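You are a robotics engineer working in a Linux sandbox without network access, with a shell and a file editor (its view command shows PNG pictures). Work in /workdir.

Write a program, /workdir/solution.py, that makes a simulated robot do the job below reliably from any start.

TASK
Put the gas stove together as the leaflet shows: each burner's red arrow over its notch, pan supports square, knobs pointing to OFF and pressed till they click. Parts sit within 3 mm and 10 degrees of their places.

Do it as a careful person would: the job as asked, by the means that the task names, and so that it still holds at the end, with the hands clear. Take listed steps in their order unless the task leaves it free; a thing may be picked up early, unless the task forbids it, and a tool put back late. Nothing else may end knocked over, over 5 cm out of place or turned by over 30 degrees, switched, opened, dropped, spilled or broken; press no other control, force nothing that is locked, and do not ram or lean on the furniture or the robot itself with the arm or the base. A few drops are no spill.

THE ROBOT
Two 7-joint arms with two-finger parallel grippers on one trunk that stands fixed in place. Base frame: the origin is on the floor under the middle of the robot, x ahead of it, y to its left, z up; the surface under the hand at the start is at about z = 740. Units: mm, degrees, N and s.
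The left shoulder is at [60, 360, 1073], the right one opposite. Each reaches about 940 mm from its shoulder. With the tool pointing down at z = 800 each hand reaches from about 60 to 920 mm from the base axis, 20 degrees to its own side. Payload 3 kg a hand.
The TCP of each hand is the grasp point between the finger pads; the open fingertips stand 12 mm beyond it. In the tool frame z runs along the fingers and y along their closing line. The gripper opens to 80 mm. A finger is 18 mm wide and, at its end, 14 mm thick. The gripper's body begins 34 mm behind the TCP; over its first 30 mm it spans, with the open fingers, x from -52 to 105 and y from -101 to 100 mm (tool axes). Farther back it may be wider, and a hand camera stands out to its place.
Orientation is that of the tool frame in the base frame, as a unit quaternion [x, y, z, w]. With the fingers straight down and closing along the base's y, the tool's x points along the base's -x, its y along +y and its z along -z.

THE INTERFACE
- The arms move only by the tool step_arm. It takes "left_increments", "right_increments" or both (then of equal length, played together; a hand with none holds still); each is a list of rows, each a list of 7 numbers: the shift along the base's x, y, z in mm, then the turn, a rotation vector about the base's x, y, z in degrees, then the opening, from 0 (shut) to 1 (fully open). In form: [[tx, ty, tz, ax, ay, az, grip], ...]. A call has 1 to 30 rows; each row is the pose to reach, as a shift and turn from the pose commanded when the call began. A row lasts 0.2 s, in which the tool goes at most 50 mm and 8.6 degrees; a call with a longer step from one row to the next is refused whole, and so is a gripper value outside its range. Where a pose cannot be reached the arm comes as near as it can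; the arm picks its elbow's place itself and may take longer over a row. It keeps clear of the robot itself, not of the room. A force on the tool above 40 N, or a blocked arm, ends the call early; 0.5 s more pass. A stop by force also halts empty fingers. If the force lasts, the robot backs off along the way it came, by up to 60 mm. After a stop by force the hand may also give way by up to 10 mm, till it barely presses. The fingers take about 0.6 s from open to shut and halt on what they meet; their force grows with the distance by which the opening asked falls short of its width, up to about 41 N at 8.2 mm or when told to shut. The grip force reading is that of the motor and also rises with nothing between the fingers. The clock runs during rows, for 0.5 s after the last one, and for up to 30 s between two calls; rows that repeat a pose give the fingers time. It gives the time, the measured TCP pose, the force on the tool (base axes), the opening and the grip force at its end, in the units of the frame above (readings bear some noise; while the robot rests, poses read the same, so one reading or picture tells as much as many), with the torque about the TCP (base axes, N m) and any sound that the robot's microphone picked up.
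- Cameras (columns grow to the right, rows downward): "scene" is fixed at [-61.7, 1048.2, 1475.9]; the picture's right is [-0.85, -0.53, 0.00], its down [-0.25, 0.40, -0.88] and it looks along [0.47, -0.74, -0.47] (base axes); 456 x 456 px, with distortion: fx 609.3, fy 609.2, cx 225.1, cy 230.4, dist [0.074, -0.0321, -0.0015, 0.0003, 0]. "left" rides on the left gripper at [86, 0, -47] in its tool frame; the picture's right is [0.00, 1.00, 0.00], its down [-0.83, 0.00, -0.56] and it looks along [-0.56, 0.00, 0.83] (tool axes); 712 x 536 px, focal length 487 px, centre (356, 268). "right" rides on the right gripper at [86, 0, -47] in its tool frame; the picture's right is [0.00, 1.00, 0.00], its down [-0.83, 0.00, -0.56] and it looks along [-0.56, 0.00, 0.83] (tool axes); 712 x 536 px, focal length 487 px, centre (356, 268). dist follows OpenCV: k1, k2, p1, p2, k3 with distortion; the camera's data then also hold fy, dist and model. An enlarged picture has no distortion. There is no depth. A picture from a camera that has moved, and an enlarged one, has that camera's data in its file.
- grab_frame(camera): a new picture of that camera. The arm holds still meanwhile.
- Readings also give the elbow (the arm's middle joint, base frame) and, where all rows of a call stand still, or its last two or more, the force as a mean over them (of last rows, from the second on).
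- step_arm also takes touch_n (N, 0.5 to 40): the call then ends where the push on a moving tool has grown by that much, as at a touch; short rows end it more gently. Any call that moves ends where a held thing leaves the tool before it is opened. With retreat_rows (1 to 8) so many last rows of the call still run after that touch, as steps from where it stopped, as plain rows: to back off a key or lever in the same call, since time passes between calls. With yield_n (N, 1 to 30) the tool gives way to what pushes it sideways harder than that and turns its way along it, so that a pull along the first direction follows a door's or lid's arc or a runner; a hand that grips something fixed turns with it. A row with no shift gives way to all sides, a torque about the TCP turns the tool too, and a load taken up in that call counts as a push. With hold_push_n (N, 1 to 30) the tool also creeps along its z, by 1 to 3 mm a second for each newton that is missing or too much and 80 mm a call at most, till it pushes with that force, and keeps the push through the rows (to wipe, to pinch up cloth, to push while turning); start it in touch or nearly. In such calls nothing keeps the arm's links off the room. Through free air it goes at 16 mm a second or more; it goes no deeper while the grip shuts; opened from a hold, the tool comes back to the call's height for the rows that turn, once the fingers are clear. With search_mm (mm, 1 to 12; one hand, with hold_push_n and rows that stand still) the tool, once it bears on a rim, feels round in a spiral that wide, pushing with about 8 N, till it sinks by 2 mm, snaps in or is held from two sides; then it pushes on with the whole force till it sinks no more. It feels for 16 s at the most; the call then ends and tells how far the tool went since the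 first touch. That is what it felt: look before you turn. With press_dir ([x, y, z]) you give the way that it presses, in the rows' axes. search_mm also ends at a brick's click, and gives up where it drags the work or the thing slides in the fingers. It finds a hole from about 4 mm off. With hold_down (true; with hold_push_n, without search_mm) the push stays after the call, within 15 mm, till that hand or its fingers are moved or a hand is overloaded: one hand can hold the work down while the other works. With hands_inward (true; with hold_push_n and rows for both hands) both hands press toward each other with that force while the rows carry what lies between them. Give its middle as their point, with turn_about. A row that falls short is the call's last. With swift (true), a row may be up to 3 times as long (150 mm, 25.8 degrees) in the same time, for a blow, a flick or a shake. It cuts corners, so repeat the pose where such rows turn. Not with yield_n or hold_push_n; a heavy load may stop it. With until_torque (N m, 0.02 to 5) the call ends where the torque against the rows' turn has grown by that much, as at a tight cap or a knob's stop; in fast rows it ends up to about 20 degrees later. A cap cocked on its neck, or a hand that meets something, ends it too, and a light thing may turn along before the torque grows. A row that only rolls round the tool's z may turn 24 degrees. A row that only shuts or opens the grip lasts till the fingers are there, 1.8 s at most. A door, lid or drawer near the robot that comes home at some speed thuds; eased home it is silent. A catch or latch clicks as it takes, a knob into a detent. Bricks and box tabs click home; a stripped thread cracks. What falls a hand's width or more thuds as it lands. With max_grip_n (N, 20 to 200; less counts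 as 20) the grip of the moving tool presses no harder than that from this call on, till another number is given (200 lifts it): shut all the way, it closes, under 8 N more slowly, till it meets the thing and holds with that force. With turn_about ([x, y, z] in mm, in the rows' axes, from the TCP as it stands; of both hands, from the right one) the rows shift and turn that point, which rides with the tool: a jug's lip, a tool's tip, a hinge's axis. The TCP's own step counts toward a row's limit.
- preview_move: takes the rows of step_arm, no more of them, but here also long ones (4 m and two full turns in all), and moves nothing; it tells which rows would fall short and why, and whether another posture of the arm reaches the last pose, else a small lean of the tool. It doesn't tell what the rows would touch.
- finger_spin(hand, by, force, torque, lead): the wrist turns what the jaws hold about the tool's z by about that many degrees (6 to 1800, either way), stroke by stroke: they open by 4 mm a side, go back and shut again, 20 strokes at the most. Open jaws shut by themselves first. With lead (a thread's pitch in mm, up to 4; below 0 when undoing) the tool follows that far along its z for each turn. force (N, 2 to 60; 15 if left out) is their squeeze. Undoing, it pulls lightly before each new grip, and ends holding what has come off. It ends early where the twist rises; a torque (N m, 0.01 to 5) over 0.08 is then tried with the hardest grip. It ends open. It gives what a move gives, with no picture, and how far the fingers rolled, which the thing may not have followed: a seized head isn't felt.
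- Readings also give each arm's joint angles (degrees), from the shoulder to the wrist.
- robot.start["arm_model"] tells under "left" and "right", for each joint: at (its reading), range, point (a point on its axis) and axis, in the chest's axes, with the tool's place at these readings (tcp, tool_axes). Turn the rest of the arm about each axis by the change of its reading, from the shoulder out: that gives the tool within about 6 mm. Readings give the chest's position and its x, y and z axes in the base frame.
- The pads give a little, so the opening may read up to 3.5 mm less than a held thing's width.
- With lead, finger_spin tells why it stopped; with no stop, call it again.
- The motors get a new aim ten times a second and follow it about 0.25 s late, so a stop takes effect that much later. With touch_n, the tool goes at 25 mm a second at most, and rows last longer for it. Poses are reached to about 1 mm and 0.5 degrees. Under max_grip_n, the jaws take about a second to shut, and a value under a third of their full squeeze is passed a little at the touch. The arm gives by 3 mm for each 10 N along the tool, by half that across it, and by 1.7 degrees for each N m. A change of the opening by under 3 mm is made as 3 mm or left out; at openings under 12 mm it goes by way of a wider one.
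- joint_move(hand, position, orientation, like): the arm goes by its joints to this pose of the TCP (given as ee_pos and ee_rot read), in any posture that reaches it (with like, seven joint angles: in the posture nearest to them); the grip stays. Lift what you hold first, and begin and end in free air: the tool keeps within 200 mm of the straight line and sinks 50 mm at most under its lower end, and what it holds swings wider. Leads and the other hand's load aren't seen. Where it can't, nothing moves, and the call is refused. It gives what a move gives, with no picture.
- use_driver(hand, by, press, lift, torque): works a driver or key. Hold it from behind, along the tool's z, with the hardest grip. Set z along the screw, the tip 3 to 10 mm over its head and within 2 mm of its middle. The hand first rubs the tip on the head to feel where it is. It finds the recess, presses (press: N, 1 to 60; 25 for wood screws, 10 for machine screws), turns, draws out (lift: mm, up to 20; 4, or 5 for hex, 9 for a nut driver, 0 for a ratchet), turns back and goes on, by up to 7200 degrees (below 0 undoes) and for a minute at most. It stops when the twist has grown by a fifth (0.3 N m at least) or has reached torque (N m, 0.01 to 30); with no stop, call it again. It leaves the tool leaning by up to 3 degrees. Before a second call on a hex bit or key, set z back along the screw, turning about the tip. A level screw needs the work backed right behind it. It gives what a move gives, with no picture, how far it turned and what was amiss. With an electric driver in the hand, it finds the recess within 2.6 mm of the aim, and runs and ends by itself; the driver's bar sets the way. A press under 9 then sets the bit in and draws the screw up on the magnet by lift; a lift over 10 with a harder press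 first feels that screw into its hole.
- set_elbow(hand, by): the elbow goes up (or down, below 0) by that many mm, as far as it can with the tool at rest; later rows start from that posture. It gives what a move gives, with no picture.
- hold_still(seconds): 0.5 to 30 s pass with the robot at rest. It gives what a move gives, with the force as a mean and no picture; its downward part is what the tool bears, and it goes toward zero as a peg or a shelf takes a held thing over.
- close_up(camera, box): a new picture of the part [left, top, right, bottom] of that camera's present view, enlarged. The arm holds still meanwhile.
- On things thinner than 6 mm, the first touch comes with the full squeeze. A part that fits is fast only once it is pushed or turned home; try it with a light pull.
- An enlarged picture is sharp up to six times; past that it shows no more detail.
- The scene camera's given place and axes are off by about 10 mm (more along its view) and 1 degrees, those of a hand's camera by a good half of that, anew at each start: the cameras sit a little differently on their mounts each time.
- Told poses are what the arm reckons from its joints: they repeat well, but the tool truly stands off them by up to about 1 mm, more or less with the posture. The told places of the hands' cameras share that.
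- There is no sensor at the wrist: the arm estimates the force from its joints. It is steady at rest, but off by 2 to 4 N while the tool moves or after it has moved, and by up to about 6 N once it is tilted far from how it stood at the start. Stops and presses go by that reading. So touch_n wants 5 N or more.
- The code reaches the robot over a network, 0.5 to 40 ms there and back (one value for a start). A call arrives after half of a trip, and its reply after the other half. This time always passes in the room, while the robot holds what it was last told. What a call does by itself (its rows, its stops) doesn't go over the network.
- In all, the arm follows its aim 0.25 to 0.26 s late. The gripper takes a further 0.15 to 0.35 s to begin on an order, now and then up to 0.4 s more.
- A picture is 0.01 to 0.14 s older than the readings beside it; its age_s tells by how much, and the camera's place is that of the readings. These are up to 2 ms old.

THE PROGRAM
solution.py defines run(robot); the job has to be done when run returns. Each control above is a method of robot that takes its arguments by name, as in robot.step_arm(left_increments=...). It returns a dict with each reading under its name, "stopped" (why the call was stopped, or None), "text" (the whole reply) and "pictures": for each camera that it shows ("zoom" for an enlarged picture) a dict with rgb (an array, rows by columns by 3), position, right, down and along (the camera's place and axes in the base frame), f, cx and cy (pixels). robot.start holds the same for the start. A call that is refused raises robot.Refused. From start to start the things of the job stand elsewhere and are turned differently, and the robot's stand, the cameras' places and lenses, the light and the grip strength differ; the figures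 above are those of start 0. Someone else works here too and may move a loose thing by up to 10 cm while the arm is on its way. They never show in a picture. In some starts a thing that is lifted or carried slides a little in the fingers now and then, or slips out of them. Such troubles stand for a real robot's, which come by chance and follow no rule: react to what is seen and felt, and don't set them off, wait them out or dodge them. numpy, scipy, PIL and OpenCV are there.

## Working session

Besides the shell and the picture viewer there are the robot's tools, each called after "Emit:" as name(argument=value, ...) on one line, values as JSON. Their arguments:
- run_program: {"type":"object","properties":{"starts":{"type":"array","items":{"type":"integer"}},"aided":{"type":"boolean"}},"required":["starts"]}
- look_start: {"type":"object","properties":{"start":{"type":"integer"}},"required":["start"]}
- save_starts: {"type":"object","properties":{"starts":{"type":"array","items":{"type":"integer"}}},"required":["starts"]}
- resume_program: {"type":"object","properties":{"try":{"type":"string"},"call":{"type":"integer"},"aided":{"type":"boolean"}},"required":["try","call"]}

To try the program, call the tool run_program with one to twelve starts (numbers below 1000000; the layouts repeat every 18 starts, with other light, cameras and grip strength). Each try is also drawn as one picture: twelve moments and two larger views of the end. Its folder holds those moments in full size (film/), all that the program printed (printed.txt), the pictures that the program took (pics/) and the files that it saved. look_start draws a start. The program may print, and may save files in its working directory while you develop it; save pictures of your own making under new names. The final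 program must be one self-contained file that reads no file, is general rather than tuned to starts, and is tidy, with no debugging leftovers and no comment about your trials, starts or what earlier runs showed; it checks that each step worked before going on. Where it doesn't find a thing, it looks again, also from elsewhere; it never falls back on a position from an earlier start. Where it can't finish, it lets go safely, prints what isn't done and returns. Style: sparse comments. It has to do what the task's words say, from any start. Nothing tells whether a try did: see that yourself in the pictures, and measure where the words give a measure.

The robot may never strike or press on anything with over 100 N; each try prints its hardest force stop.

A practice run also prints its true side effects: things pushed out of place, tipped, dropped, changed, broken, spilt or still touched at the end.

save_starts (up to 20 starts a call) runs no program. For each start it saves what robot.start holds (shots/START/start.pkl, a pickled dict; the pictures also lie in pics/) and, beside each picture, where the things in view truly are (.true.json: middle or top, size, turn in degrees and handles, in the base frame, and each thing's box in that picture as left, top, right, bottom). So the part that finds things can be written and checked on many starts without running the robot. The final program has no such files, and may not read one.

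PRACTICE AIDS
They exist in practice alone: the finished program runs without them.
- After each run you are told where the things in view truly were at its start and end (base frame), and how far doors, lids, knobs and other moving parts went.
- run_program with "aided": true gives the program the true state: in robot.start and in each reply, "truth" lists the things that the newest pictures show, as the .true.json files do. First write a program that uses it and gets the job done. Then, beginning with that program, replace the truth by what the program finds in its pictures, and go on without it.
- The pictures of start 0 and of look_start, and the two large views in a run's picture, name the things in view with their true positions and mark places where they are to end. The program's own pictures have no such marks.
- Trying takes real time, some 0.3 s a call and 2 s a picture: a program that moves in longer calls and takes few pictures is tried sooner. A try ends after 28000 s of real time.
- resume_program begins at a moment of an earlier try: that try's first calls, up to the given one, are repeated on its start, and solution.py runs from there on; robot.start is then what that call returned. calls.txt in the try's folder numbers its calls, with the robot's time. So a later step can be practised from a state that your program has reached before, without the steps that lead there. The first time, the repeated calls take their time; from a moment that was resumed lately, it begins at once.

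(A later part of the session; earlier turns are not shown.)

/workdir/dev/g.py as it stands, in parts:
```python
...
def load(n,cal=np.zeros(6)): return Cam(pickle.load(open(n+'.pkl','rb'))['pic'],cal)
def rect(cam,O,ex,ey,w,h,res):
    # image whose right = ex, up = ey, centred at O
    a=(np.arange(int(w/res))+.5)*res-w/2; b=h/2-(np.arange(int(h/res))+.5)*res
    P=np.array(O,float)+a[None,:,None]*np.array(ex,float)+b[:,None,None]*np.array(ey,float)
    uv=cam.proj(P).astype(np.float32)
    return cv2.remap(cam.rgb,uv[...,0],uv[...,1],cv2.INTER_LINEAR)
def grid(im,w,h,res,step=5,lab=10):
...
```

View /workdir/dev/c.png

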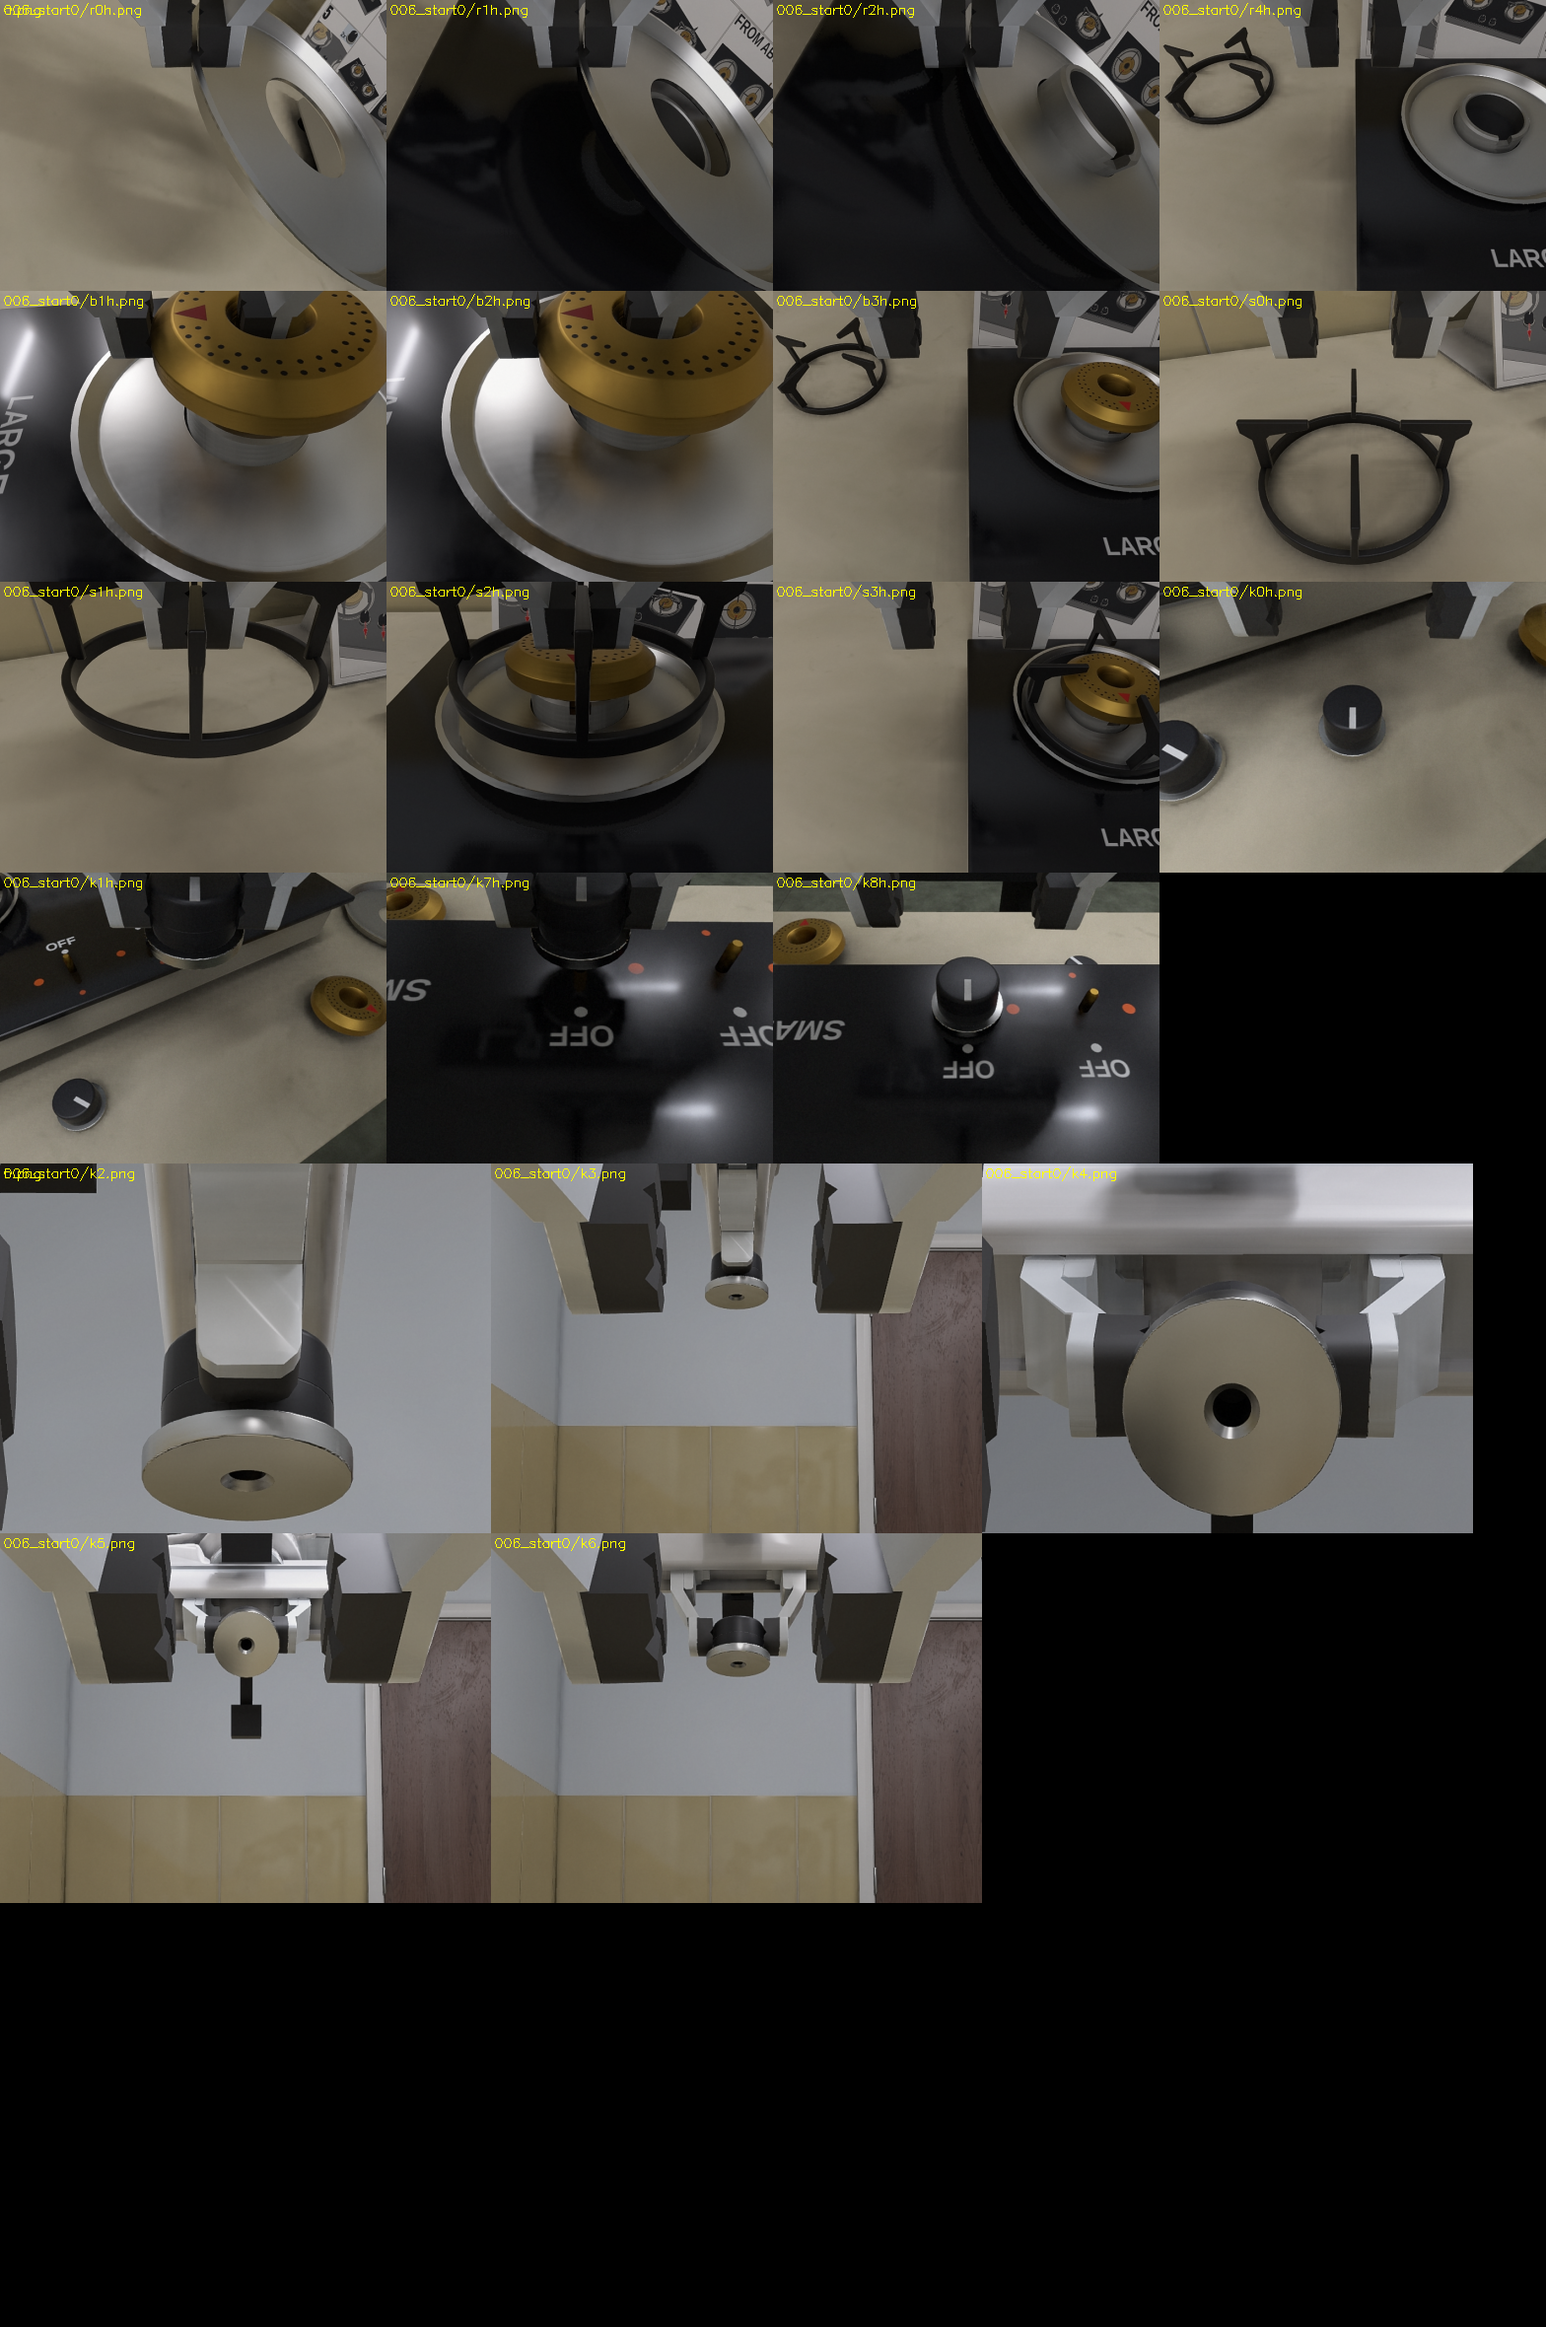

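```bash
cd /workdir/dev; rm -f a.png b.png c.png; python3 - <<'E'
from g import *
import glob
R='../runs/004_start0/'; cal=np.load('cal0.npy')
print(pickle.load(open(R+'cal00.pkl','rb'))['state'].keys())
for s in range(6):
    d=pickle.load(open(f'../shots/{s}/start.pkl','rb'))
    for h in('left','right'):
        Rt=Rot.from_quat(d[h+'_ee_rot']); p=d['pictures'][h]
        print(h,np.round(Rt.inv().apply(p['position']-d[h+'_ee_pos']),1),np.round(Rt.inv().apply(p['along']),3),end=' ')
    print()
for nm,xy,yaw in (('bl0',(420.71,35.86),95),('bs0',(429.02,-334),191)):
    c=load(R+nm,cal); a=np.radians(yaw); res=.1
    im=rect(c,[*xy,767.7],[np.cos(a),np.sin(a),0],[-np.sin(a),np.cos(a),0],80,80,res).astype(np.float32)
    red=((im[...,0]-im[...,1])/im.sum(2)>.2)&(im[...,0]>90)&(im[...,1]<1.5*im[...,2])
    n,lab,st,ce=cv2.connectedComponentsWithStats(red.astype(np.uint8)); i=1+st[1:,4].argmax()
    pts=np.argwhere(lab==i)[:,::-1].astype(np.float32); ar,tri=cv2.minEnclosingTriangle(pts[:,None]); 
    f=lambda p:np.stack([(p[...,0]+.5)*res-40,40-(p[...,1]+.5)*res],-1)
    print(nm,np.round(f(tri[:,0]).astype(float),2).tolist(),f(ce[i]))
    g=im[...,0]; bh=cv2.morphologyEx(g,cv2.MORPH_CLOSE,np.ones((31,31)))
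    n,lab,st,ce=cv2.connectedComponentsWithStats((g<.6*bh).astype(np.uint8))
    D=[(np.hypot(*f(ce[i])),np.degrees(np.arctan2(*f(ce[i])[::-1]))%360,np.sqrt(st[i,4]/np.pi)*res) for i in range(1,n) if 100<st[i,4]<450 and st[i,4]>.65*st[i,2]*st[i,3]]
    D=np.array(D); m=D[:,0].mean()
    for sel in (D[:,0]<m,D[:,0]>m): print(np.round(D[sel,0].mean(),2),np.round(D[sel,2].mean(),2),np.round(np.sort(D[sel,1]),1).tolist())
c=load(R+'kn0',cal); a=np.radians(150); im=rect(c,[444.56,-167.8,763.7],[np.cos(a),np.sin(a),0],[-np.sin(a),np.cos(a),0],40,40,.1)
m=(im.min(2)>150); m[np.hypot(*(np.mgrid[:400,:400]-200))>158]=0; p=np.argwhere(m); print('stripe x',p[:,1].min()*.1-20,p[:,1].max()*.1-20,'y',np.percentile(20-p[:,0]*.1,[1,99]))
im2=rect(load(R+'ss1',cal),[673.15-29,-278.12,820],[0,-1,0],[0,0,1],70,70,.1)
c=load('../runs/005_start0/b5',cal); im3=rect(c,[396,62,1111],[1,0,0],[0,0,1],100,100,1/7)
cv2.imwrite('a.png',np.hstack([grid(im2,70,70,.1),grid(im3,100,100,1/7)])[150:550,:,::-1])
E
```

```text
dict_keys(['stopped', 'text', 'taken', 'truth'])
left [ 86.   -1.3 -47.9] [-0.562  0.001  0.827] right [ 85.5   0.4 -46.7] [-0.563  0.     0.826] 
left [ 86.   -1.2 -48.1] [-0.562 -0.001  0.828] right [ 85.7   0.  -46.6] [-0.562 -0.001  0.827] 
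left [ 86.   -1.4 -48.1] [-0.562  0.001  0.827] right [ 85.6   0.  -46.8] [-0.562  0.001  0.827] 
left [ 86.1  -1.1 -47.6] [-0.561 -0.001  0.828] right [ 86.    0.  -46.6] [-0.562 -0.001  0.827] 
left [ 86.   -1.3 -48. ] [-0.562 -0.001  0.827] right [ 85.3   0.3 -46.2] [-0.563 -0.001  0.826] 
left [ 85.8  -1.2 -48.1] [-0.563 -0.     0.827] right [ 85.8  -0.1 -46.5] [-0.563  0.001  0.826] 
bl0 [[32.09, 0.09], [21.75, 4.77], [21.75, -4.64]] [25.15193535  0.06307391]
26.05 0.86 [19.3, 32.2, 45.0, 57.8, 70.5, 83.3, 96.2, 109.0, 121.8, 134.6, 147.4, 160.2, 173.1, 186.0, 198.9, 211.8, 224.7, 237.6, 250.4, 263.4, 276.3, 289.2, 302.1, 315.0, 327.9, 340.8]
30.6 0.88 [14.9, 24.8, 34.9, 45.0, 54.9, 65.0, 75.0, 84.8, 94.8, 104.6, 114.5, 124.6, 134.6, 144.6, 154.7, 164.7, 174.5, 184.6, 194.5, 204.5, 214.6, 224.7, 234.7, 244.9, 254.9, 264.8, 274.9, 284.8, 294.8, 305.0, 315.0, 325.0, 335.2, 345.2]
bs0 [[25.21, 0.33], [14.71, 4.88], [14.85, -4.55]] [18.24742798  0.20384774]
19.09 0.92 [19.8, 32.6, 45.3, 57.9, 70.7, 83.5, 96.6, 109.4, 122.3, 135.0, 147.7, 160.7, 173.5, 186.7, 199.7, 212.7, 225.4, 238.2, 251.2, 264.1, 277.3, 290.1, 303.1, 315.7, 328.4, 341.3]
23.58 0.89 [15.5, 25.3, 35.4, 45.3, 55.2, 65.3, 75.2, 85.2, 95.0, 105.1, 115.0, 125.1, 135.0, 145.0, 155.2, 165.1, 175.3, 185.1, 195.3, 205.2, 215.4, 225.4, 235.4, 245.5, 255.5, 265.7, 275.5, 285.7, 295.6, 305.7, 315.7, 325.6, 335.7, 345.6]
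stripe x -9.1 15.800000000000004 y [-15.6  15.2]<stdin>:14: RuntimeWarning: invalid value encountered in divide
```

View /workdir/dev/a.png

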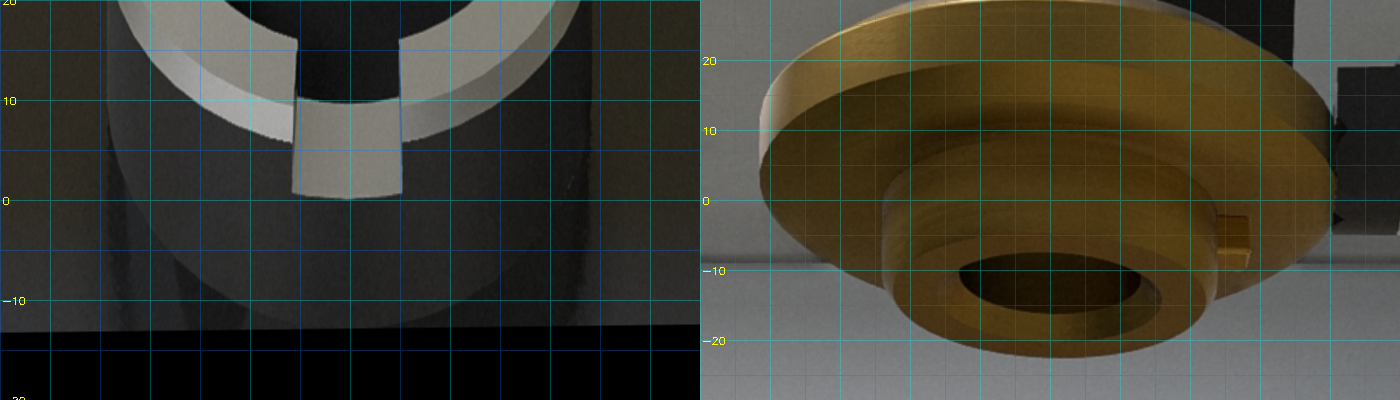

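```bash
mkdir -p /workdir/src; cd /workdir/src; cat > 1_geom.py <<'E'
"""Puts the gas stove together: drip rings, burners, pan supports, knobs."""
import cv2
import numpy as np
from scipy.ndimage import grey_opening, maximum_filter
from scipy.optimize import least_squares
from scipy.spatial.transform import Rotation

# ---------------------------------------------------------------- poses (4 x 4; mm, degrees)

UP = np.array([0.0, 0.0, 1.0])
FLIP = np.diag([-1.0, 1.0, -1.0, 1.0])
inv = np.linalg.inv
norm = np.linalg.norm


def frame(at=(0, 0, 0), yaw=0.0, pitch=0.0, roll=0.0):
    pose = np.eye(4)
    pose[:3, :3] = Rotation.from_euler("ZYX", [yaw, pitch, roll], degrees=True).as_matrix()
    pose[:3, 3] = at
    return pose


def tool(at, yaw=0.0, pitch=0.0, roll=0.0):
    """A tool pose with the fingers down; below 0, pitch points them away from the camera."""
    return frame(at, yaw, pitch, roll) @ FLIP


def twist(six):
    pose = np.eye(4)
    pose[:3, :3] = Rotation.from_rotvec(six[3:], degrees=True).as_matrix()
    pose[:3, 3] = six[:3]
    return pose


def shifted(pose, by):
    pose = pose.copy()
    pose[:3, 3] += by
    return pose


def carry(pose, points):
    return np.asarray(points, float) @ pose[:3, :3].T + pose[:3, 3]


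def heading(pose):
    return np.degrees(np.arctan2(pose[1, 0], pose[0, 0]))


def lean(pose):
    return np.degrees(np.arccos(np.clip(pose[2, 2], -1, 1)))


def turn_between(start, end):
    return Rotation.from_matrix(end[:3, :3] @ start[:3, :3].T).as_rotvec(degrees=True)


def apart(a, b):
    return norm(a[:2, 3] - b[:2, 3])


def wrap(angle, period=360.0):
    return (angle + period / 2) % period - period / 2


def unit(v):
    v = np.asarray(v, float)
    return v / np.maximum(norm(v, axis=-1, keepdims=True), 1e-9)


def radial(degrees):
    a = np.radians(degrees)
    return np.stack([np.cos(a), np.sin(a), np.zeros_like(a)], -1)


E
cat > 2_shapes.py <<'E'
# ---------------------------------------------------------------- shapes of the things

# The stove's frame lies on the glass midway between the spindles, x to the back.
GLASS_HEIGHT = 68.0
GLASS_FRONT, GLASS_BACK, GLASS_HALF_WIDTH = -37.0, 243.0, 250.0
SOCKET_X, SOCKET_Y, SOCKET_HEIGHT = 128.0, 128.0, 20.0
SPINDLE_Y, SPINDLE_HEIGHT = 33.0, 15.5
DOTS = np.array([[0, 59, 0], [0, -7, 0], [-26, 33, 0], [-26, -33, 0], [25, 33, 0], [25, -33, 0]], float)
DOT_IS_ORANGE = np.array([True, True, True, True, False, False])
ROUND, KEYED, FINE = 0, 1, 2


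class Section:
    """A polygon in (radius, height) that tells which points lie inside it."""

    def __init__(self, corners):
        self.mask = np.zeros((240, 360), np.uint8)
        cv2.fillPoly(self.mask, [np.round(np.array(corners) * 4).astype(np.int32) + 2], 1)
        self.mask = cv2.erode(self.mask, np.ones((3, 3), np.uint8)) > 0

    def holds(self, r, z):
        return self.mask[np.clip(z * 4 + 2.5, 0, 239).astype(int), np.clip(r * 4 + 2.5, 0, 359).astype(int)]


class Shape:
    """The edges of a thing as short samples, in a frame at the middle of its foot."""

    def __init__(self, name, profile, period):
        self.name, self.period = name, period
        self.profile = np.array(profile, float)
        self.radius, self.height = self.profile.max(0)
        self.section, self.prong = Section(profile), None
        self.rows, self.circles = [], []
        self.probes, self.tone = np.zeros((0, 3)), None

    def add(self, points, along, faces, brighter, span, group, outline=False):
        columns = [points, along, faces[0], faces[1], brighter, [span, group, outline]]
        self.rows.append(np.hstack([np.broadcast_to(c, points.shape) for c in columns]))
        self.table = np.vstack(self.rows)

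    def revolve(self, corners, outline=False):
        """Adds the circles that these corners of the anticlockwise profile sweep."""
        for i in corners:
            before, corner, after = self.profile[[i - 1, i, (i + 1) % len(self.profile)]]
            count = int(np.clip(corner[0] * 1.6, 40, 100))
            out = radial((np.arange(count) + 0.5) * 360 / count)
            faces = [unit(out * side[1] - UP * side[0]) for side in (corner - before, after - corner)]
            self.add(out * corner[0] + UP * corner[1], np.cross(UP, out), faces, (faces[0] + faces[1]) * outline,
                     2 * np.pi * corner[0] / count, ROUND, outline)

    def line(self, start, end, faces, brighter, spacing, outline=False):
        length = norm(end - start)
        count = max(1, int(length / spacing))
        points = start + np.outer((np.arange(count) + 0.5) / count, end - start)
        self.add(points, unit(end - start), faces, brighter, length / count, KEYED, outline)

    def paint(self, corners, bright):
        """Adds an anticlockwise polygon that is painted on the top."""
        corners = np.array([[x, y, self.height] for x, y in corners])
        for start, end in zip(corners, np.roll(corners, -1, 0)):
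            self.line(start, end, (UP, UP), np.cross(end - start, UP) * (-1 if bright else 1), 1.2)

    def solid(self, points):
        x, y, z = np.abs(points[..., 0]), np.abs(points[..., 1]), points[..., 2]
        inside = self.section.holds(np.hypot(x, y), z)
        if self.prong:
            inside |= (np.minimum(x, y) < 1.7) & self.prong.holds(np.maximum(x, y), z)
        return inside

    def hull(self):
        out = radial(np.arange(0, 360, 20.0))
        return np.vstack([out * self.radius + UP * z for z in (0, self.height)] + [out * self.radius / 2])


def redness(rgb):
    return (rgb[..., 0] - rgb[..., 1]) / (rgb[..., 0] + rgb[..., 1] + 10)


def brightness(rgb):
    return np.log(rgb.mean(-1) + 10)


def make_ring():
    shape = Shape("drip ring", [(30.6, 0), (73.5, 0), (80.2, 10.5), (80.2, 11.8), (77, 12), (71.2, 3.5), (30.6, 3.3)], 0)
    shape.revolve([3, 4, 5, 6])
    shape.circles = [(80.2, 12), (77, 12), (71.2, 3.5), (30.6, 3.5)]
    return shape


def make_burner(name, outer, top, bore, spigot):
    shape = Shape(name, [(bore, 0), (spigot - 2, 0), (spigot, 2), (spigot, 14.5), (outer, 14.5), (outer, 22),
                         (top, 28), (bore + 2, 28), (bore, 26)], 360)
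    shape.revolve([4, 5, 6, 7])
    shape.circles = [(outer, 22), (top, 28), (bore + 2, 28)]
    shape.paint([(top - 0.9, 0), (top - 11.3, 4.7), (top - 11.3, -4.7)], bright=False)
    holes = np.vstack([radial(np.arange(15, 350, 10.0)) * (top - 2.4),
                       radial((np.arange(1, 27) + 0.5) * 360 / 28) * (top - 6.9)]) + UP * 28
    for out in radial(np.arange(0, 360, 90.0)):
        shape.add(holes + out * 0.9, np.cross(UP, out), (UP, UP), out, 0.3, FINE)
    shape.holes = holes
    shape.probes = np.array([[top - back, y, 28] for back, y in ((4, 0), (6, 0), (8, 0), (10, -2), (10, 2))], float)
    shape.tone = redness
    return shape


def make_support():
    shape = Shape("pan support", [(64.6, 0), (69, 0), (69, 8.3), (64.6, 8.3)], 90)
    shape.revolve([0, 1, 2, 3], outline=True)
    shape.circles = [(69, 8.3), (64.6, 8.3), (69, 0), (64.6, 0)]
    prong = np.array([(60.2, 8.3), (68.8, 8.3), (68.8, 36.7), (76, 42.5), (76, 50.7), (30, 50.7), (30, 45.7),
                      (56.5, 40.6), (60.2, 37)])
    for out in radial(np.arange(0, 360, 90.0)):
        corners = prong[:, :1] * out + prong[:, 1:] * UP
        for start, end in zip(corners[1:], np.roll(corners, -1, 0)[1:]):
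            rim = unit(np.cross(np.cross(UP, out), end - start))
            for flank in (np.cross(UP, out), np.cross(out, UP)):
                shape.line(start + 2 * flank, end + 2 * flank, (rim, flank), rim + flank, 4, outline=True)
    shape.prong, shape.radius, shape.height = Section(prong), 76.0, 51.0
    shape.probes = np.vstack([radial(np.arange(0, 360, 90.0)) * r + UP * 48 for r in range(33, 76, 6)])
    shape.tone = lambda rgb: -brightness(rgb)
    return shape


def make_knob():
    shape = Shape("knob", [(0, 0), (19.4, 0), (19.4, 4.8), (16.1, 5.4), (15.6, 23), (14.6, 24), (0, 24)], 360)
    shape.revolve([1, 2, 3, 4])
    shape.circles = [(15.5, 23), (19.4, 4.8)]
    shape.paint([(2.6, -1.6), (15.4, -1.6), (15.4, 1.6), (2.6, 1.6)], bright=True)
    shape.probes = np.array([[x, 0, 24] for x in (5, 7, 9, 11, 13)], float)
    shape.tone = brightness
    return shape


def make_socket(bore):
    shape = Shape("socket", [(bore, 0), (29.6, 0), (29.6, 18.2), (28.1, 20), (bore + 0.9, 20), (bore, 19)], 0)
    shape.revolve([2, 3, 4, 5])
    return shape


RING, SUPPORT, KNOB = make_ring(), make_support(), make_knob()
LARGE = make_burner("large burner", 40.8, 33.0, 13.0, 23.5)
SMALL = make_burner("small burner", 34.0, 26.0, 10.8, 19.4)
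SOCKETS = {1: make_socket(24.5), -1: make_socket(20.4)}


E
cat > 3_vision.py <<'E'
# ---------------------------------------------------------------- seeing

class View:
    """A picture of a hand's camera, with that camera's calibrated pose."""

    def __init__(self, picture, mount, tool_pose, opening):
        u, _, v = np.linalg.svd(np.stack([picture["right"], picture["down"], picture["along"]], 1))
        self.told = np.eye(4)
        self.told[:3, :3], self.told[:3, 3] = u @ v, picture["position"]
        self.pose = self.told @ twist(mount)
        self.f, self.middle = picture["f"], np.array([picture["cx"], picture["cy"]]) - 0.5
        self.tool, self.opening = tool_pose, opening
        self.rgb = picture["rgb"].astype(np.float32)
        self.soft = cv2.GaussianBlur(np.sqrt(self.rgb + 4), (0, 0), 0.8)
        self.grain = max(0.03, float(np.median(norm(self.soft[::3, 2::3] - self.soft[::3, :-2:3], axis=-1))) / 2)
        self.blockers = []

    def project(self, points):
        local = (np.asarray(points, float) - self.pose[:3, 3]) @ self.pose[:3, :3]
        return local[..., :2] / np.maximum(local[..., 2:], 1) * self.f + self.middle

    def on_level(self, pixels, z):
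        flat = (np.asarray(pixels, float) - self.middle) / self.f
        rays = np.concatenate([flat, np.ones_like(flat[..., :1])], -1) @ self.pose[:3, :3].T
        return self.pose[:3, 3] + rays * (z - self.pose[2, 3]) / np.minimum(rays[..., 2:], -1e-3)

    def inside(self, pixels):
        return ((pixels > 2) & (pixels < np.array(self.rgb.shape[1::-1]) - 3)).all(-1)

    @staticmethod
    def sample(image, pixels):
        grid = pixels.reshape(len(pixels), -1, 2).astype(np.float32)
        values = cv2.remap(image, grid, None, cv2.INTER_LINEAR, borderMode=cv2.BORDER_REPLICATE)
        return values.reshape(pixels.shape[:-1] + image.shape[2:])

    def sees(self, points, bodies=()):
        """Which points are in the picture and hidden neither by the fingers nor by these bodies."""
        eye = self.pose[:3, 3]
        seen = self.inside(self.project(points))
        local, lens = carry(inv(self.tool), points), carry(inv(self.tool), eye)
        for x in (10.0, 3.0, -4.0, -10.0):
            share = (lens[0] - x) / np.maximum(lens[0] - local[:, 0], 1e-3)
            _, y, z = (lens + (local - lens) * share[:, None]).T
            depth = np.abs(y) - self.opening / 2
            seen &= ~((share < 1) & (z < 14) & (depth > -1.5) & (depth < 16.5 + np.clip(-z - 8, 0, 12)))
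        steps = np.concatenate([np.arange(1.2, 30, 1.2), np.arange(30, 120, 2.5)])
        for shape, pose in list(bodies) + self.blockers:
            local, lens = carry(inv(pose), points), carry(inv(pose), eye)
            seen &= ~shape.solid(local[:, None] + unit(lens - local)[:, None] * steps[:, None]).any(1)
        return seen

    def edges(self, shape, pose, groups, reach):
        """Candidate edges across each visible sample: their offsets (mm), weights, and rates per pose change."""
        table = shape.table[np.isin(shape.table[:, 16], groups)]
        to_eye = carry(inv(pose), self.pose[:3, 3]) - table[:, :3]
        first, second = ((table[:, k:k + 3] * to_eye).sum(1) > 0 for k in (6, 9))
        table = table[np.where(table[:, 17] > 0, first ^ second, first | second)]
        table = table[self.sees(carry(pose, table[:, :3]), [(shape, pose)])]
        if not len(table):
            return np.zeros((0, 5)), np.zeros((0, 5)), np.zeros((0, 6)), np.zeros(0), np.zeros(0)
        points = carry(pose, table[:, :3])
        pixels = self.project(points)
        rates = np.stack([self.project(points + axis * 0.1) - pixels for axis in pose[:3, :3].T], -1) * 10
        along = np.einsum("nij,nj->ni", rates, table[:, 3:6])
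        across = unit(along[:, ::-1] * [1, -1])
        scale = self.f / ((points - self.pose[:3, 3]) @ self.pose[:3, 2])
        push = np.einsum("ni,nij->nj", across, rates) / scale[:, None]
        jacobian = np.hstack([push, np.radians(np.cross(table[:, :3], push))])

        half = int(np.clip(reach * np.median(scale), 3, 70)) + 5
        offsets = np.arange(-half, half + 1)
        lines = pixels[:, None] + across[:, None] * offsets[:, None]
        profile = sum(self.sample(self.soft, lines + (along * table[:, 15:16] * k)[:, None]) for k in (-0.33, 0, 0.33))
        slope = np.gradient(profile / 3, axis=1)
        polarity = np.sign((push * table[:, 12:15]).sum(1))[:, None]
        size = norm(slope, axis=-1) * (slope[..., 1] * polarity >= 0)
        sharp = size - grey_opening(size, size=(1, 11))
        left, mid, right = size[:, :-2], size[:, 1:-1], size[:, 2:]
        strength = np.where((mid > left) & (mid >= right) & self.inside(lines[:, 1:-1]), sharp[:, 1:-1], 0)
        place = offsets[1:-1] + np.clip((right - left) / np.maximum(2 * (2 * mid - left - right), 1e-6), -0.5, 0.5)
        best = np.argsort(-strength, 1)[:, :5]
        strength, place = np.take_along_axis(strength, best, 1), np.take_along_axis(place, best, 1)
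        weight = strength ** 2 / (strength ** 2 + (2.5 * self.grain) ** 2)
        weight *= 0.7 + 0.3 * strength / np.maximum(strength[:, :1], 1e-6)
        return place / scale[:, None], weight, jacobian, 1 / scale, table[:, 16]


def align(shape, views, pose, spread, groups):
    """One round of fitting within this spread (three shifts, three turns, in the thing's axes)."""
    spread = np.asarray(spread, float)
    reach = norm(spread[:3]) + np.radians(spread[3:].max()) * shape.radius + 0.5
    found = [view.edges(shape, pose, groups, reach) for view in views]
    place, weight, jacobian, pixel, _ = (np.concatenate(column) for column in zip(*found))
    if len(place) < 20:
        return pose, 0.0
    jacobian = jacobian * spread
    finest = np.maximum(0.8 * pixel, 0.22)[:, None]

    def match(guesses, blur):
        misses = place - (guesses @ jacobian.T)[..., None]
        return misses, weight * np.exp(-0.5 * (misses / np.maximum(blur, finest)) ** 2)

    blur = min(reach / 7, 2.0)
    guesses = np.random.default_rng(0).normal(0, 0.5, (int(np.clip(reach ** 2 * 8, 1, 1200)), 6))
    guesses[0] = 0
    ranks = np.concatenate([match(part, blur)[1].max(2).mean(1) for part in np.array_split(guesses, 8)])
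    guesses = guesses[np.argsort(-ranks)[:24]]
    for blur in np.geomspace(max(blur, 0.4), 0.2, 10):
        misses, agree = match(guesses, blur)
        pull = agree / (agree.sum(2, keepdims=True) + 0.15) / np.maximum(blur, finest) ** 2
        normal = (jacobian.T * pull.sum(2)[:, None]) @ jacobian + 12 * np.eye(6)
        guesses = guesses + np.linalg.solve(normal, ((pull * misses).sum(2) @ jacobian - 12 * guesses)[..., None])[..., 0]
    scores = match(guesses, 0.35)[1].max(2).mean(1)
    best = np.argmax(scores - 0.01 * (guesses ** 2).sum(1))
    return pose @ twist(guesses[best] * spread), float(scores[best])


def best_turn(shape, views, pose, span):
    """The pose turned about its axis, by up to span, to where its mark shows; and that mark's contrast."""
    turns = np.arange(-min(span, shape.period / 2), min(span, shape.period / 2), 1.0)
    contrast = np.zeros(len(turns))

    def tones(view, probes, tone):
        spun = Rotation.from_euler("z", turns[:, None], degrees=True).as_matrix() @ probes.T
        points = carry(pose, spun.transpose(0, 2, 1))
        seen = view.sees(points.reshape(-1, 3)).reshape(len(turns), -1)
        values = tone(view.sample(view.rgb, view.project(points)))
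        if not seen.any():
            return np.zeros(len(turns))
        return ((values - np.median(values[seen])) * seen).sum(1) / np.maximum(seen.sum(1), len(probes) / 3)

    for view in views:
        contrast += tones(view, shape.probes, shape.tone) / len(views)
    contrast = np.convolve(np.pad(contrast, 3, "edge"), np.ones(7) / 7, "valid")
    merit = contrast.copy()
    if shape in (LARGE, SMALL):
        merit += 0.3 * np.mean([tones(view, shape.holes, SUPPORT.tone) for view in views], 0)
    best = np.argmax(merit)
    return pose @ frame(yaw=turns[best]), float(contrast[best])


def fit(shape, views, pose, spread, span=0.0):
    """The thing's pose near this one, and how much of its outline the pictures bear out (0 to 1)."""
    spread = np.array([*spread, 0.0])
    pose, score = align(shape, views, pose, spread, [ROUND] if span > 8 else [ROUND, KEYED])
    if shape.period and span > 8:
        pose, _ = align(shape, views, pose, np.minimum(spread, [2, 2, 2, 3, 3, 0]), [ROUND])
        pose, _ = best_turn(shape, views, pose, span)
    spread[5] = min(span, 5) if shape.period else 0
    pose, score = align(shape, views, pose, np.minimum(spread, [3, 3, 3, 4, 4, 5]), [ROUND, KEYED])
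    for _ in range(2):
        pose, score = align(shape, views, pose, np.minimum(spread, [1, 1, 1.5, 1.5, 1.5, 1.5]), [ROUND, KEYED, FINE])
    return pose, score


def candidates(shape, view, level, count):
    """Places on this level where the picture shows the thing's circles, the likeliest first."""
    cell = 1.0 if shape.radius < 50 else 1.5
    height, width = view.rgb.shape[:2]
    corners = view.on_level([[0, 0], [width, 0], [0, height], [width, height]], level)[:, :2]
    low = np.maximum(corners.min(0), view.pose[:2, 3] - 620)
    high = np.minimum(corners.max(0), view.pose[:2, 3] + 620)
    ground = np.stack(np.meshgrid(*(np.arange(a, b, cell) for a, b in zip(low, high)), indexing="ij"), -1)
    votes, cover, fields = 0, 0, {}
    for radius, z in shape.circles:
        if z not in fields:
            pixels = view.project(np.dstack([ground, np.full(ground.shape[:2], level + z)]))
            plan = cv2.GaussianBlur(view.sample(view.soft, pixels), (0, 0), 0.7)
            gx, gy = cv2.Sobel(plan, -1, 0, 1) / 8, cv2.Sobel(plan, -1, 1, 0) / 8
            seen = view.inside(pixels).astype(np.float32)
            damp = seen / ((gx ** 2 + gy ** 2).sum(2) + (3 * view.grain) ** 2)
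            fields[z] = (gx ** 2 - gy ** 2).sum(2) * damp, 2 * (gx * gy).sum(2) * damp, seen
        dx, dy = (np.mgrid[-int(radius / cell) - 4:int(radius / cell) + 5, -int(radius / cell) - 4:int(radius / cell) + 5])
        band = np.exp(-0.5 * (np.hypot(dx, dy) - radius / cell) ** 2)
        band, angle = band / band.sum(), 2 * np.arctan2(dy, dx)
        votes = votes + sum(cv2.filter2D(field, -1, band * wave(angle), borderType=cv2.BORDER_CONSTANT)
                            for field, wave in zip(fields[z], (np.cos, np.sin)))
    votes = votes / len(shape.circles)
    peaks = np.argwhere((votes == maximum_filter(votes, int(shape.radius / cell))) & (votes > 0.15))
    peaks = sorted(peaks, key=lambda peak: -votes[tuple(peak)])[:count]
    return [frame([*ground[tuple(peak)], level]) for peak in peaks]


def dot_blobs(view):
    """The middles of small, round, bright patches, and whether each is orange."""
    red, green, blue = np.moveaxis(view.rgb, 2, 0)
    pixels, orange = [], []
    for is_orange, channel in ((True, red - (green + blue) / 2), (False, view.rgb.min(2))):
        peak = cv2.morphologyEx(cv2.GaussianBlur(channel, (0, 0), 0.7), cv2.MORPH_TOPHAT, np.ones((35, 35), np.uint8))
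        mask = (peak > 22) & (peak > 0.5 * cv2.dilate(peak, np.ones((9, 9), np.uint8)))
        _, labels, boxes, _ = cv2.connectedComponentsWithStats(mask.astype(np.uint8))
        for label, (x, y, w, h, area) in enumerate(boxes):
            if 12 < area < 900 and area > 0.62 * w * h and max(w, h) < 2.4 * min(w, h):
                rows, columns = np.nonzero(labels[y:y + h, x:x + w] == label)
                weights = peak[rows + y, columns + x] - 0.4 * peak[rows + y, columns + x].max()
                middle = np.average([columns + x, rows + y], axis=1, weights=np.maximum(weights, 0))
                if view.inside(middle - [w, h]) and view.inside(middle + [w, h]):
                    pixels.append(middle)
                    orange.append(is_orange)
    return np.array(pixels).reshape(-1, 2), np.array(orange, bool)


def match_dots(view, level):
    """The stove's rough pose from the pattern of its dial dots, and each matched (dot, pixel)."""
    pixels, orange = dot_blobs(view)
    seen = view.on_level(pixels, level)[:, :2] @ [1, 1j]
    model = DOTS[:, :2] @ [1, 1j]
    best = None
    for i, j in ((0, 1), (2, 3), (0, 3), (1, 2)):
        for a in seen[orange]:
            for b in seen[orange]:
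                spin = (b - a) / (model[j] - model[i])
                if abs(abs(spin) - 1) > 0.12:
                    continue
                misses = np.abs(a + (model - model[i])[:, None] * spin - seen) + 99 * (DOT_IS_ORANGE[:, None] != orange)
                hits = np.flatnonzero(misses.min(1) < 2.5)
                merit = len(hits) - misses.min(1)[hits].mean() / 3
                if len(hits) >= 5 and (best is None or merit > best[0]):
                    origin = a - model[i] * spin
                    best = (merit, frame([origin.real, origin.imag, level], np.angle(spin, deg=True)),
                            [(k, pixels[misses[k].argmin()]) for k in hits])
    return best[1:] if best else None


def calibrate(sightings, stove, mount, mount_is_free):
    """The camera's mounting error and the stove's pose that best explain all sightings of the dots."""
    def misses(x):
        dots = carry(frame(x[6:9], x[9]), DOTS)
        errors = [(x[:6] - mount) * (np.array([0.02] * 3 + [0.2] * 3) if mount_is_free else 100)]
        for view, pairs in sightings:
            view.pose = view.told @ twist(x[:6])
            errors += [(view.project(dots[k]) - pixel) * norm(dots[k] - view.pose[:3, 3]) / view.f for k, pixel in pairs]
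        return np.concatenate(errors)

    result = least_squares(misses, np.r_[mount, stove[:3, 3], heading(stove)], loss="soft_l1", f_scale=0.3)
    return result.x[:6], frame(result.x[6:9], result.x[9]), float(np.sqrt(np.mean(result.fun[6:] ** 2)))


E
cd ../dev; cat > lib.py <<'E'
import pickle,time,glob,os,sys,json
exec(''.join(open(f).read() for f in sorted(glob.glob('/workdir/src/[1-9]_*.py'))))
np.set_printoptions(precision=2,suppress=True,linewidth=160)
def oldview(n,mount,opening=80):
    d=pickle.load(open(n+'.pkl','rb')); v=View(d['pic'],mount,np.eye(4),opening)
    M=np.eye(4); M[:3,:3]=np.array([[0,1,0],[-.8268,0,-.5624],[-.5624,0,.8268]]).T; M[:3,3]=[86,0,-47]
    v.tool=v.told@inv(M); return v
def draw(view,items,crop=False,text=''):
    im=np.clip(255*(view.rgb/255)**.7,0,255).astype(np.uint8).copy()
    for shape,pose in items:
        t=shape.table; e=carry(inv(pose),view.pose[:3,3])-t[:,:3]
        a,b=((t[:,k:k+3]*e).sum(1)>0 for k in(6,9)); t=t[np.where(t[:,17]>0,a^b,a|b)]
        P=carry(pose,t[:,:3]); P=P[view.sees(P,[(shape,pose)])]
        for u in view.project(P): cv2.circle(im,tuple(np.round(u*16).astype(int)),18,(0,255,0),-1,cv2.LINE_AA,4)
    cv2.putText(im,text,(4,im.shape[0]-8),0,.7,(255,255,0),2)
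    return im
def tile(ims,cols,out,sc=.55):
    ims=[cv2.resize(i,None,fx=sc,fy=sc,interpolation=cv2.INTER_AREA) for i in ims]
    while len(ims)%cols: ims.append(np.zeros_like(ims[0]))
    cv2.imwrite(out,np.vstack([np.hstack(ims[i:i+cols]) for i in range(0,len(ims),cols)])[...,::-1])
def desc(p): return '[%.1f %.1f %.1f] yaw %.1f lean %.1f'%(*p[:3,3],heading(p),lean(p))
E
cat > t1.py <<'E'
from lib import *
R='../runs/004_start0/'
S=[]
for i in range(11):
    v=oldview(R+'cal%02d'%i,np.zeros(6)); m=match_dots(v,808)
    print(i,m and (desc(m[0]),len(m[1])),v.grain)
    if m: S.append((v,m[1])); st=m[0]
mount,st,e=calibrate(S,st,np.zeros(6),True); print(mount,desc(st),e)
rng=np.random.default_rng(1)
for nm,sh,P,n in (('ss',SOCKETS[-1],[673,-278,807.7],3),('sl',SOCKETS[1],[673,-22,807.7],3),('bl',LARGE,[421,36,739.7],4),('bs',SMALL,[429,-334,739.7],4),('kn',KNOB,[445,-168,739.7],4),('rg',RING,[501,-533,739.7],4),('su',SUPPORT,[806,-512,739.7],5)):
    V=[oldview(R+nm+str(i),mount) for i in range(n)]
    for v in V:
        t=time.time(); p,s=fit(sh,[v],frame(P+np.r_[rng.uniform(-4,4,2),0]),[6,6,3,5,5],180); print(nm,desc(p),'%.2f'%s,'%.1fs'%(time.time()-t))
    p,s=fit(sh,V,frame(P),[6,6,3,5,5],180); print('  ALL',desc(p),'%.2f'%s)
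E
python3 t1.py
```

```text
0 ('[543.6 -148.6 808.0] yaw -0.5 lean 0.0', 6) 0.05394209921360016
1 ('[543.9 -148.7 808.0] yaw -0.5 lean 0.0', 6) 0.055186305195093155
2 ('[543.9 -150.2 808.0] yaw -0.5 lean 0.0', 6) 0.05683783441781998
3 ('[545.3 -147.7 808.0] yaw -0.5 lean 0.0', 6) 0.05821807682514191
4 ('[544.6 -151.6 808.0] yaw -0.3 lean 0.0', 6) 0.06028517708182335
5 ('[546.6 -147.4 808.0] yaw -0.3 lean 0.0', 6) 0.06131000444293022
6 ('[544.1 -148.6 808.0] yaw -0.6 lean 0.0', 6) 0.05074795335531235
7 ('[544.2 -149.7 808.0] yaw -0.6 lean 0.0', 6) 0.05201364681124687
8 ('[544.5 -150.4 808.0] yaw -0.3 lean 0.0', 6) 0.05998600274324417
9 ('[544.9 -149.1 808.0] yaw -0.6 lean 0.0', 6) 0.05683869495987892
10 ('[544.6 -149.8 808.0] yaw -0.6 lean 0.0', 6) 0.051932599395513535
[ 0.47 -0.55 -2.88 -0.38 -0.27 -0.57] [545.1 -150.0 807.7] yaw -0.0 lean 0.0 0.14980956208434149
ss [673.2 -278.3 807.5] yaw 0.0 lean 0.5 0.82 0.1s
ss [673.6 -277.8 807.4] yaw 0.0 lean 0.1 0.86 0.1s
ss [673.3 -278.0 807.4] yaw 0.0 lean 0.1 0.85 0.1s
  ALL [673.1 -278.1 807.7] yaw -0.0 lean 0.2 0.77
sl [673.2 -22.0 807.1] yaw -0.0 lean 0.4 0.81 0.1s
sl [673.7 -21.7 807.3] yaw -0.0 lean 0.1 0.87 0.1s
sl [673.4 -21.7 807.2] yaw 0.0 lean 0.1 0.84 0.1s
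  ALL [673.0 -21.9 807.7] yaw -0.0 lean 0.3 0.79
bl [420.6 35.9 739.5] yaw 94.8 lean 0.1 0.94 0.1s
bl [420.5 36.0 740.1] yaw 94.8 lean 0.4 0.89 0.1s
bl [420.7 35.5 740.1] yaw 94.8 lean 0.3 0.90 0.1s
bl [420.9 35.7 740.1] yaw 94.8 lean 0.3 0.88 0.1s
  ALL [420.7 35.9 739.9] yaw 94.8 lean 0.2 0.86
bs [429.0 -334.2 739.2] yaw -168.6 lean 0.3 0.91 0.1s
bs [429.0 -333.6 739.8] yaw -168.6 lean 0.5 0.91 0.1s
bs [429.0 -333.9 739.9] yaw -168.6 lean 0.2 0.90 0.1s
bs [429.3 -333.8 739.8] yaw -168.6 lean 0.2 0.90 0.1s
  ALL [429.0 -333.8 739.9] yaw -168.6 lean 0.3 0.85
kn [444.5 -167.8 737.3] yaw 150.5 lean 0.2 0.88 0.0s
kn [445.8 -167.8 737.2] yaw 150.8 lean 3.1 0.84 0.1s
kn [445.1 -167.2 738.1] yaw 150.6 lean 3.7 0.84 0.1s
kn [445.3 -168.4 738.6] yaw 150.4 lean 1.9 0.80 0.1s
  ALL [444.8 -167.8 739.9] yaw 149.7 lean 0.5 0.75
rg [500.8 -532.8 739.2] yaw 0.0 lean 1.1 0.77 0.1s
rg [500.9 -532.4 739.4] yaw 0.0 lean 0.1 0.83 0.1s
rg [500.9 -532.5 739.4] yaw -0.0 lean 0.1 0.78 0.1s
rg [501.3 -532.8 739.5] yaw 0.0 lean 0.1 0.82 0.1s
  ALL [501.0 -532.7 739.6] yaw 0.0 lean 0.0 0.74
su [806.9 -511.8 739.4] yaw 13.5 lean 0.2 0.78 0.1s
su [807.8 -511.4 739.4] yaw 13.5 lean 0.3 0.71 0.1s
su [807.3 -512.6 739.1] yaw 13.4 lean 0.3 0.74 0.1s
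su [807.4 -510.5 739.0] yaw 13.3 lean 0.3 0.62 0.1s
su [808.2 -512.8 739.3] yaw 13.5 lean 0.2 0.71 0.1s
  ALL [806.7 -511.8 740.0] yaw 13.5 lean 0.0 0.63
```

```bash
cd /workdir/dev; cat > t2.py <<'E'
from lib import *
R='../runs/004_start0/'; mount=np.array([0.47,-0.55,-2.88,-0.38,-0.27,-0.57])
for nm,sh,P,n in (('bl',LARGE,[421,36,739.7],4),('bs',SMALL,[429,-334,739.7],4),('kn',KNOB,[445,-168,739.7],4),('rg',RING,[501,-533,739.7],4),('su',SUPPORT,[806,-512,739.7],5)):
    V=[oldview(R+nm+str(i),mount) for i in range(n)]
    p,s=fit(sh,V,frame(P),[3,3,0.01,0.01,0.01],180)
    ps=[fit(sh,[v],p,[1,1,0.01,0.01,0.01],1)[0] for v in V]
    full=sh.table; print(nm)
    for rows in sh.rows[:8 if sh is KNOB else 4]:
        A=[];B=[];W=[]
        sh.table=rows
        for v,q in zip(V,ps):
            pl,w,J,px,g=v.edges(sh,q,[0,1],1.2)
            if not len(pl): continue
            k=(w*np.exp(-.5*(pl/.7)**2)).argmax(1); d=pl[np.arange(len(k)),k]; ww=w[np.arange(len(k)),k]
            # recover radial direction from visible samples
            t=rows; e=carry(inv(q),v.pose[:3,3])-t[:,:3]; a,b=((t[:,kk:kk+3]*e).sum(1)>0 for kk in(6,9)); t=t[np.where(t[:,17]>0,a^b,a|b)]; t=t[v.sees(carry(q,t[:,:3]),[(sh,q)])]
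            out=unit(np.cross(t[:,3:6],UP)); ok=(ww>.6)&(abs(d)<1.3)
            A.append(np.c_[(J[:,:3]*out).sum(1),J[:,2]][ok]); B.append(d[ok]); W.append(ok)
        A=np.vstack(A);B=np.concatenate(B); x=np.linalg.lstsq(A,B,rcond=None)[0]
        print('  r %.1f z %.1f'%(np.hypot(*rows[0,:2]),rows[0,2]),'dr,dz',x,'rms %.2f'%np.std(B-A@x),'frac %.2f'%np.concatenate(W).mean())
    sh.table=full
    if sh is KNOB: tile([draw(v,[(sh,q)]) for v,q in zip(V,ps)],4,'a.png')
E
python3 t2.py
```

```text
bl
  r 40.8 z 14.5 dr,dz [ 0.03 -1.15] rms 0.14 frac 0.99
  r 40.8 z 22.0 dr,dz [ 0.04 -0.12] rms 0.12 frac 1.00
  r 33.0 z 28.0 dr,dz [-0.08 -0.11] rms 0.24 frac 0.96
  r 15.0 z 28.0 dr,dz [ 0.02 -0.27] rms 0.18 frac 1.00
bs
  r 34.0 z 14.5 dr,dz [-0.13 -0.99] rms 0.12 frac 0.97
  r 34.0 z 22.0 dr,dz [-0.13 -0.13] rms 0.10 frac 1.00
  r 26.0 z 28.0 dr,dz [-0.08 -0.06] rms 0.21 frac 0.96
  r 12.8 z 28.0 dr,dz [ 0.14 -0.3 ] rms 0.20 frac 1.00
kn
  r 19.4 z 0.0 dr,dz [0.   0.15] rms 0.06 frac 1.00
  r 19.4 z 4.8 dr,dz [-0.14  0.19] rms 0.15 frac 1.00
  r 16.1 z 5.4 dr,dz [-0.16 -0.22] rms 0.11 frac 1.00
  r 15.6 z 23.0 dr,dz [-0.2  -0.01] rms 0.25 frac 0.93
  r 3.6 z 24.0 dr,dz [0.01 0.15] rms 0.06 frac 1.00
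  r 15.4 z 24.0 dr,dz [-0.69 -0.35] rms 0.11 frac 1.00
  r 14.8 z 24.0 dr,dz [-0.01  0.19] rms 0.05 frac 1.00
  r 2.7 z 24.0 dr,dz [0.68 0.48] rms 0.06 frac 1.00
rg
  r 80.2 z 11.8 dr,dz [-0.03 -0.05] rms 0.10 frac 0.88
  r 77.0 z 12.0 dr,dz [-0.06 -0.01] rms 0.07 frac 0.96
  r 71.2 z 3.5 dr,dz [-0.16  0.03] rms 0.32 frac 1.00
  r 30.6 z 3.3 dr,dz [-0.17 -0.41] rms 0.06 frac 0.99
su
  r 64.6 z 0.0 dr,dz [ 0.22 -0.51] rms 0.22 frac 0.97
  r 69.0 z 0.0 dr,dz [-0.23 -0.11] rms 0.22 frac 0.98
  r 69.0 z 8.3 dr,dz [-0.08  0.72] rms 0.08 frac 0.99
  r 64.6 z 8.3 dr,dz [0.17 0.5 ] rms 0.13 frac 0.99
```

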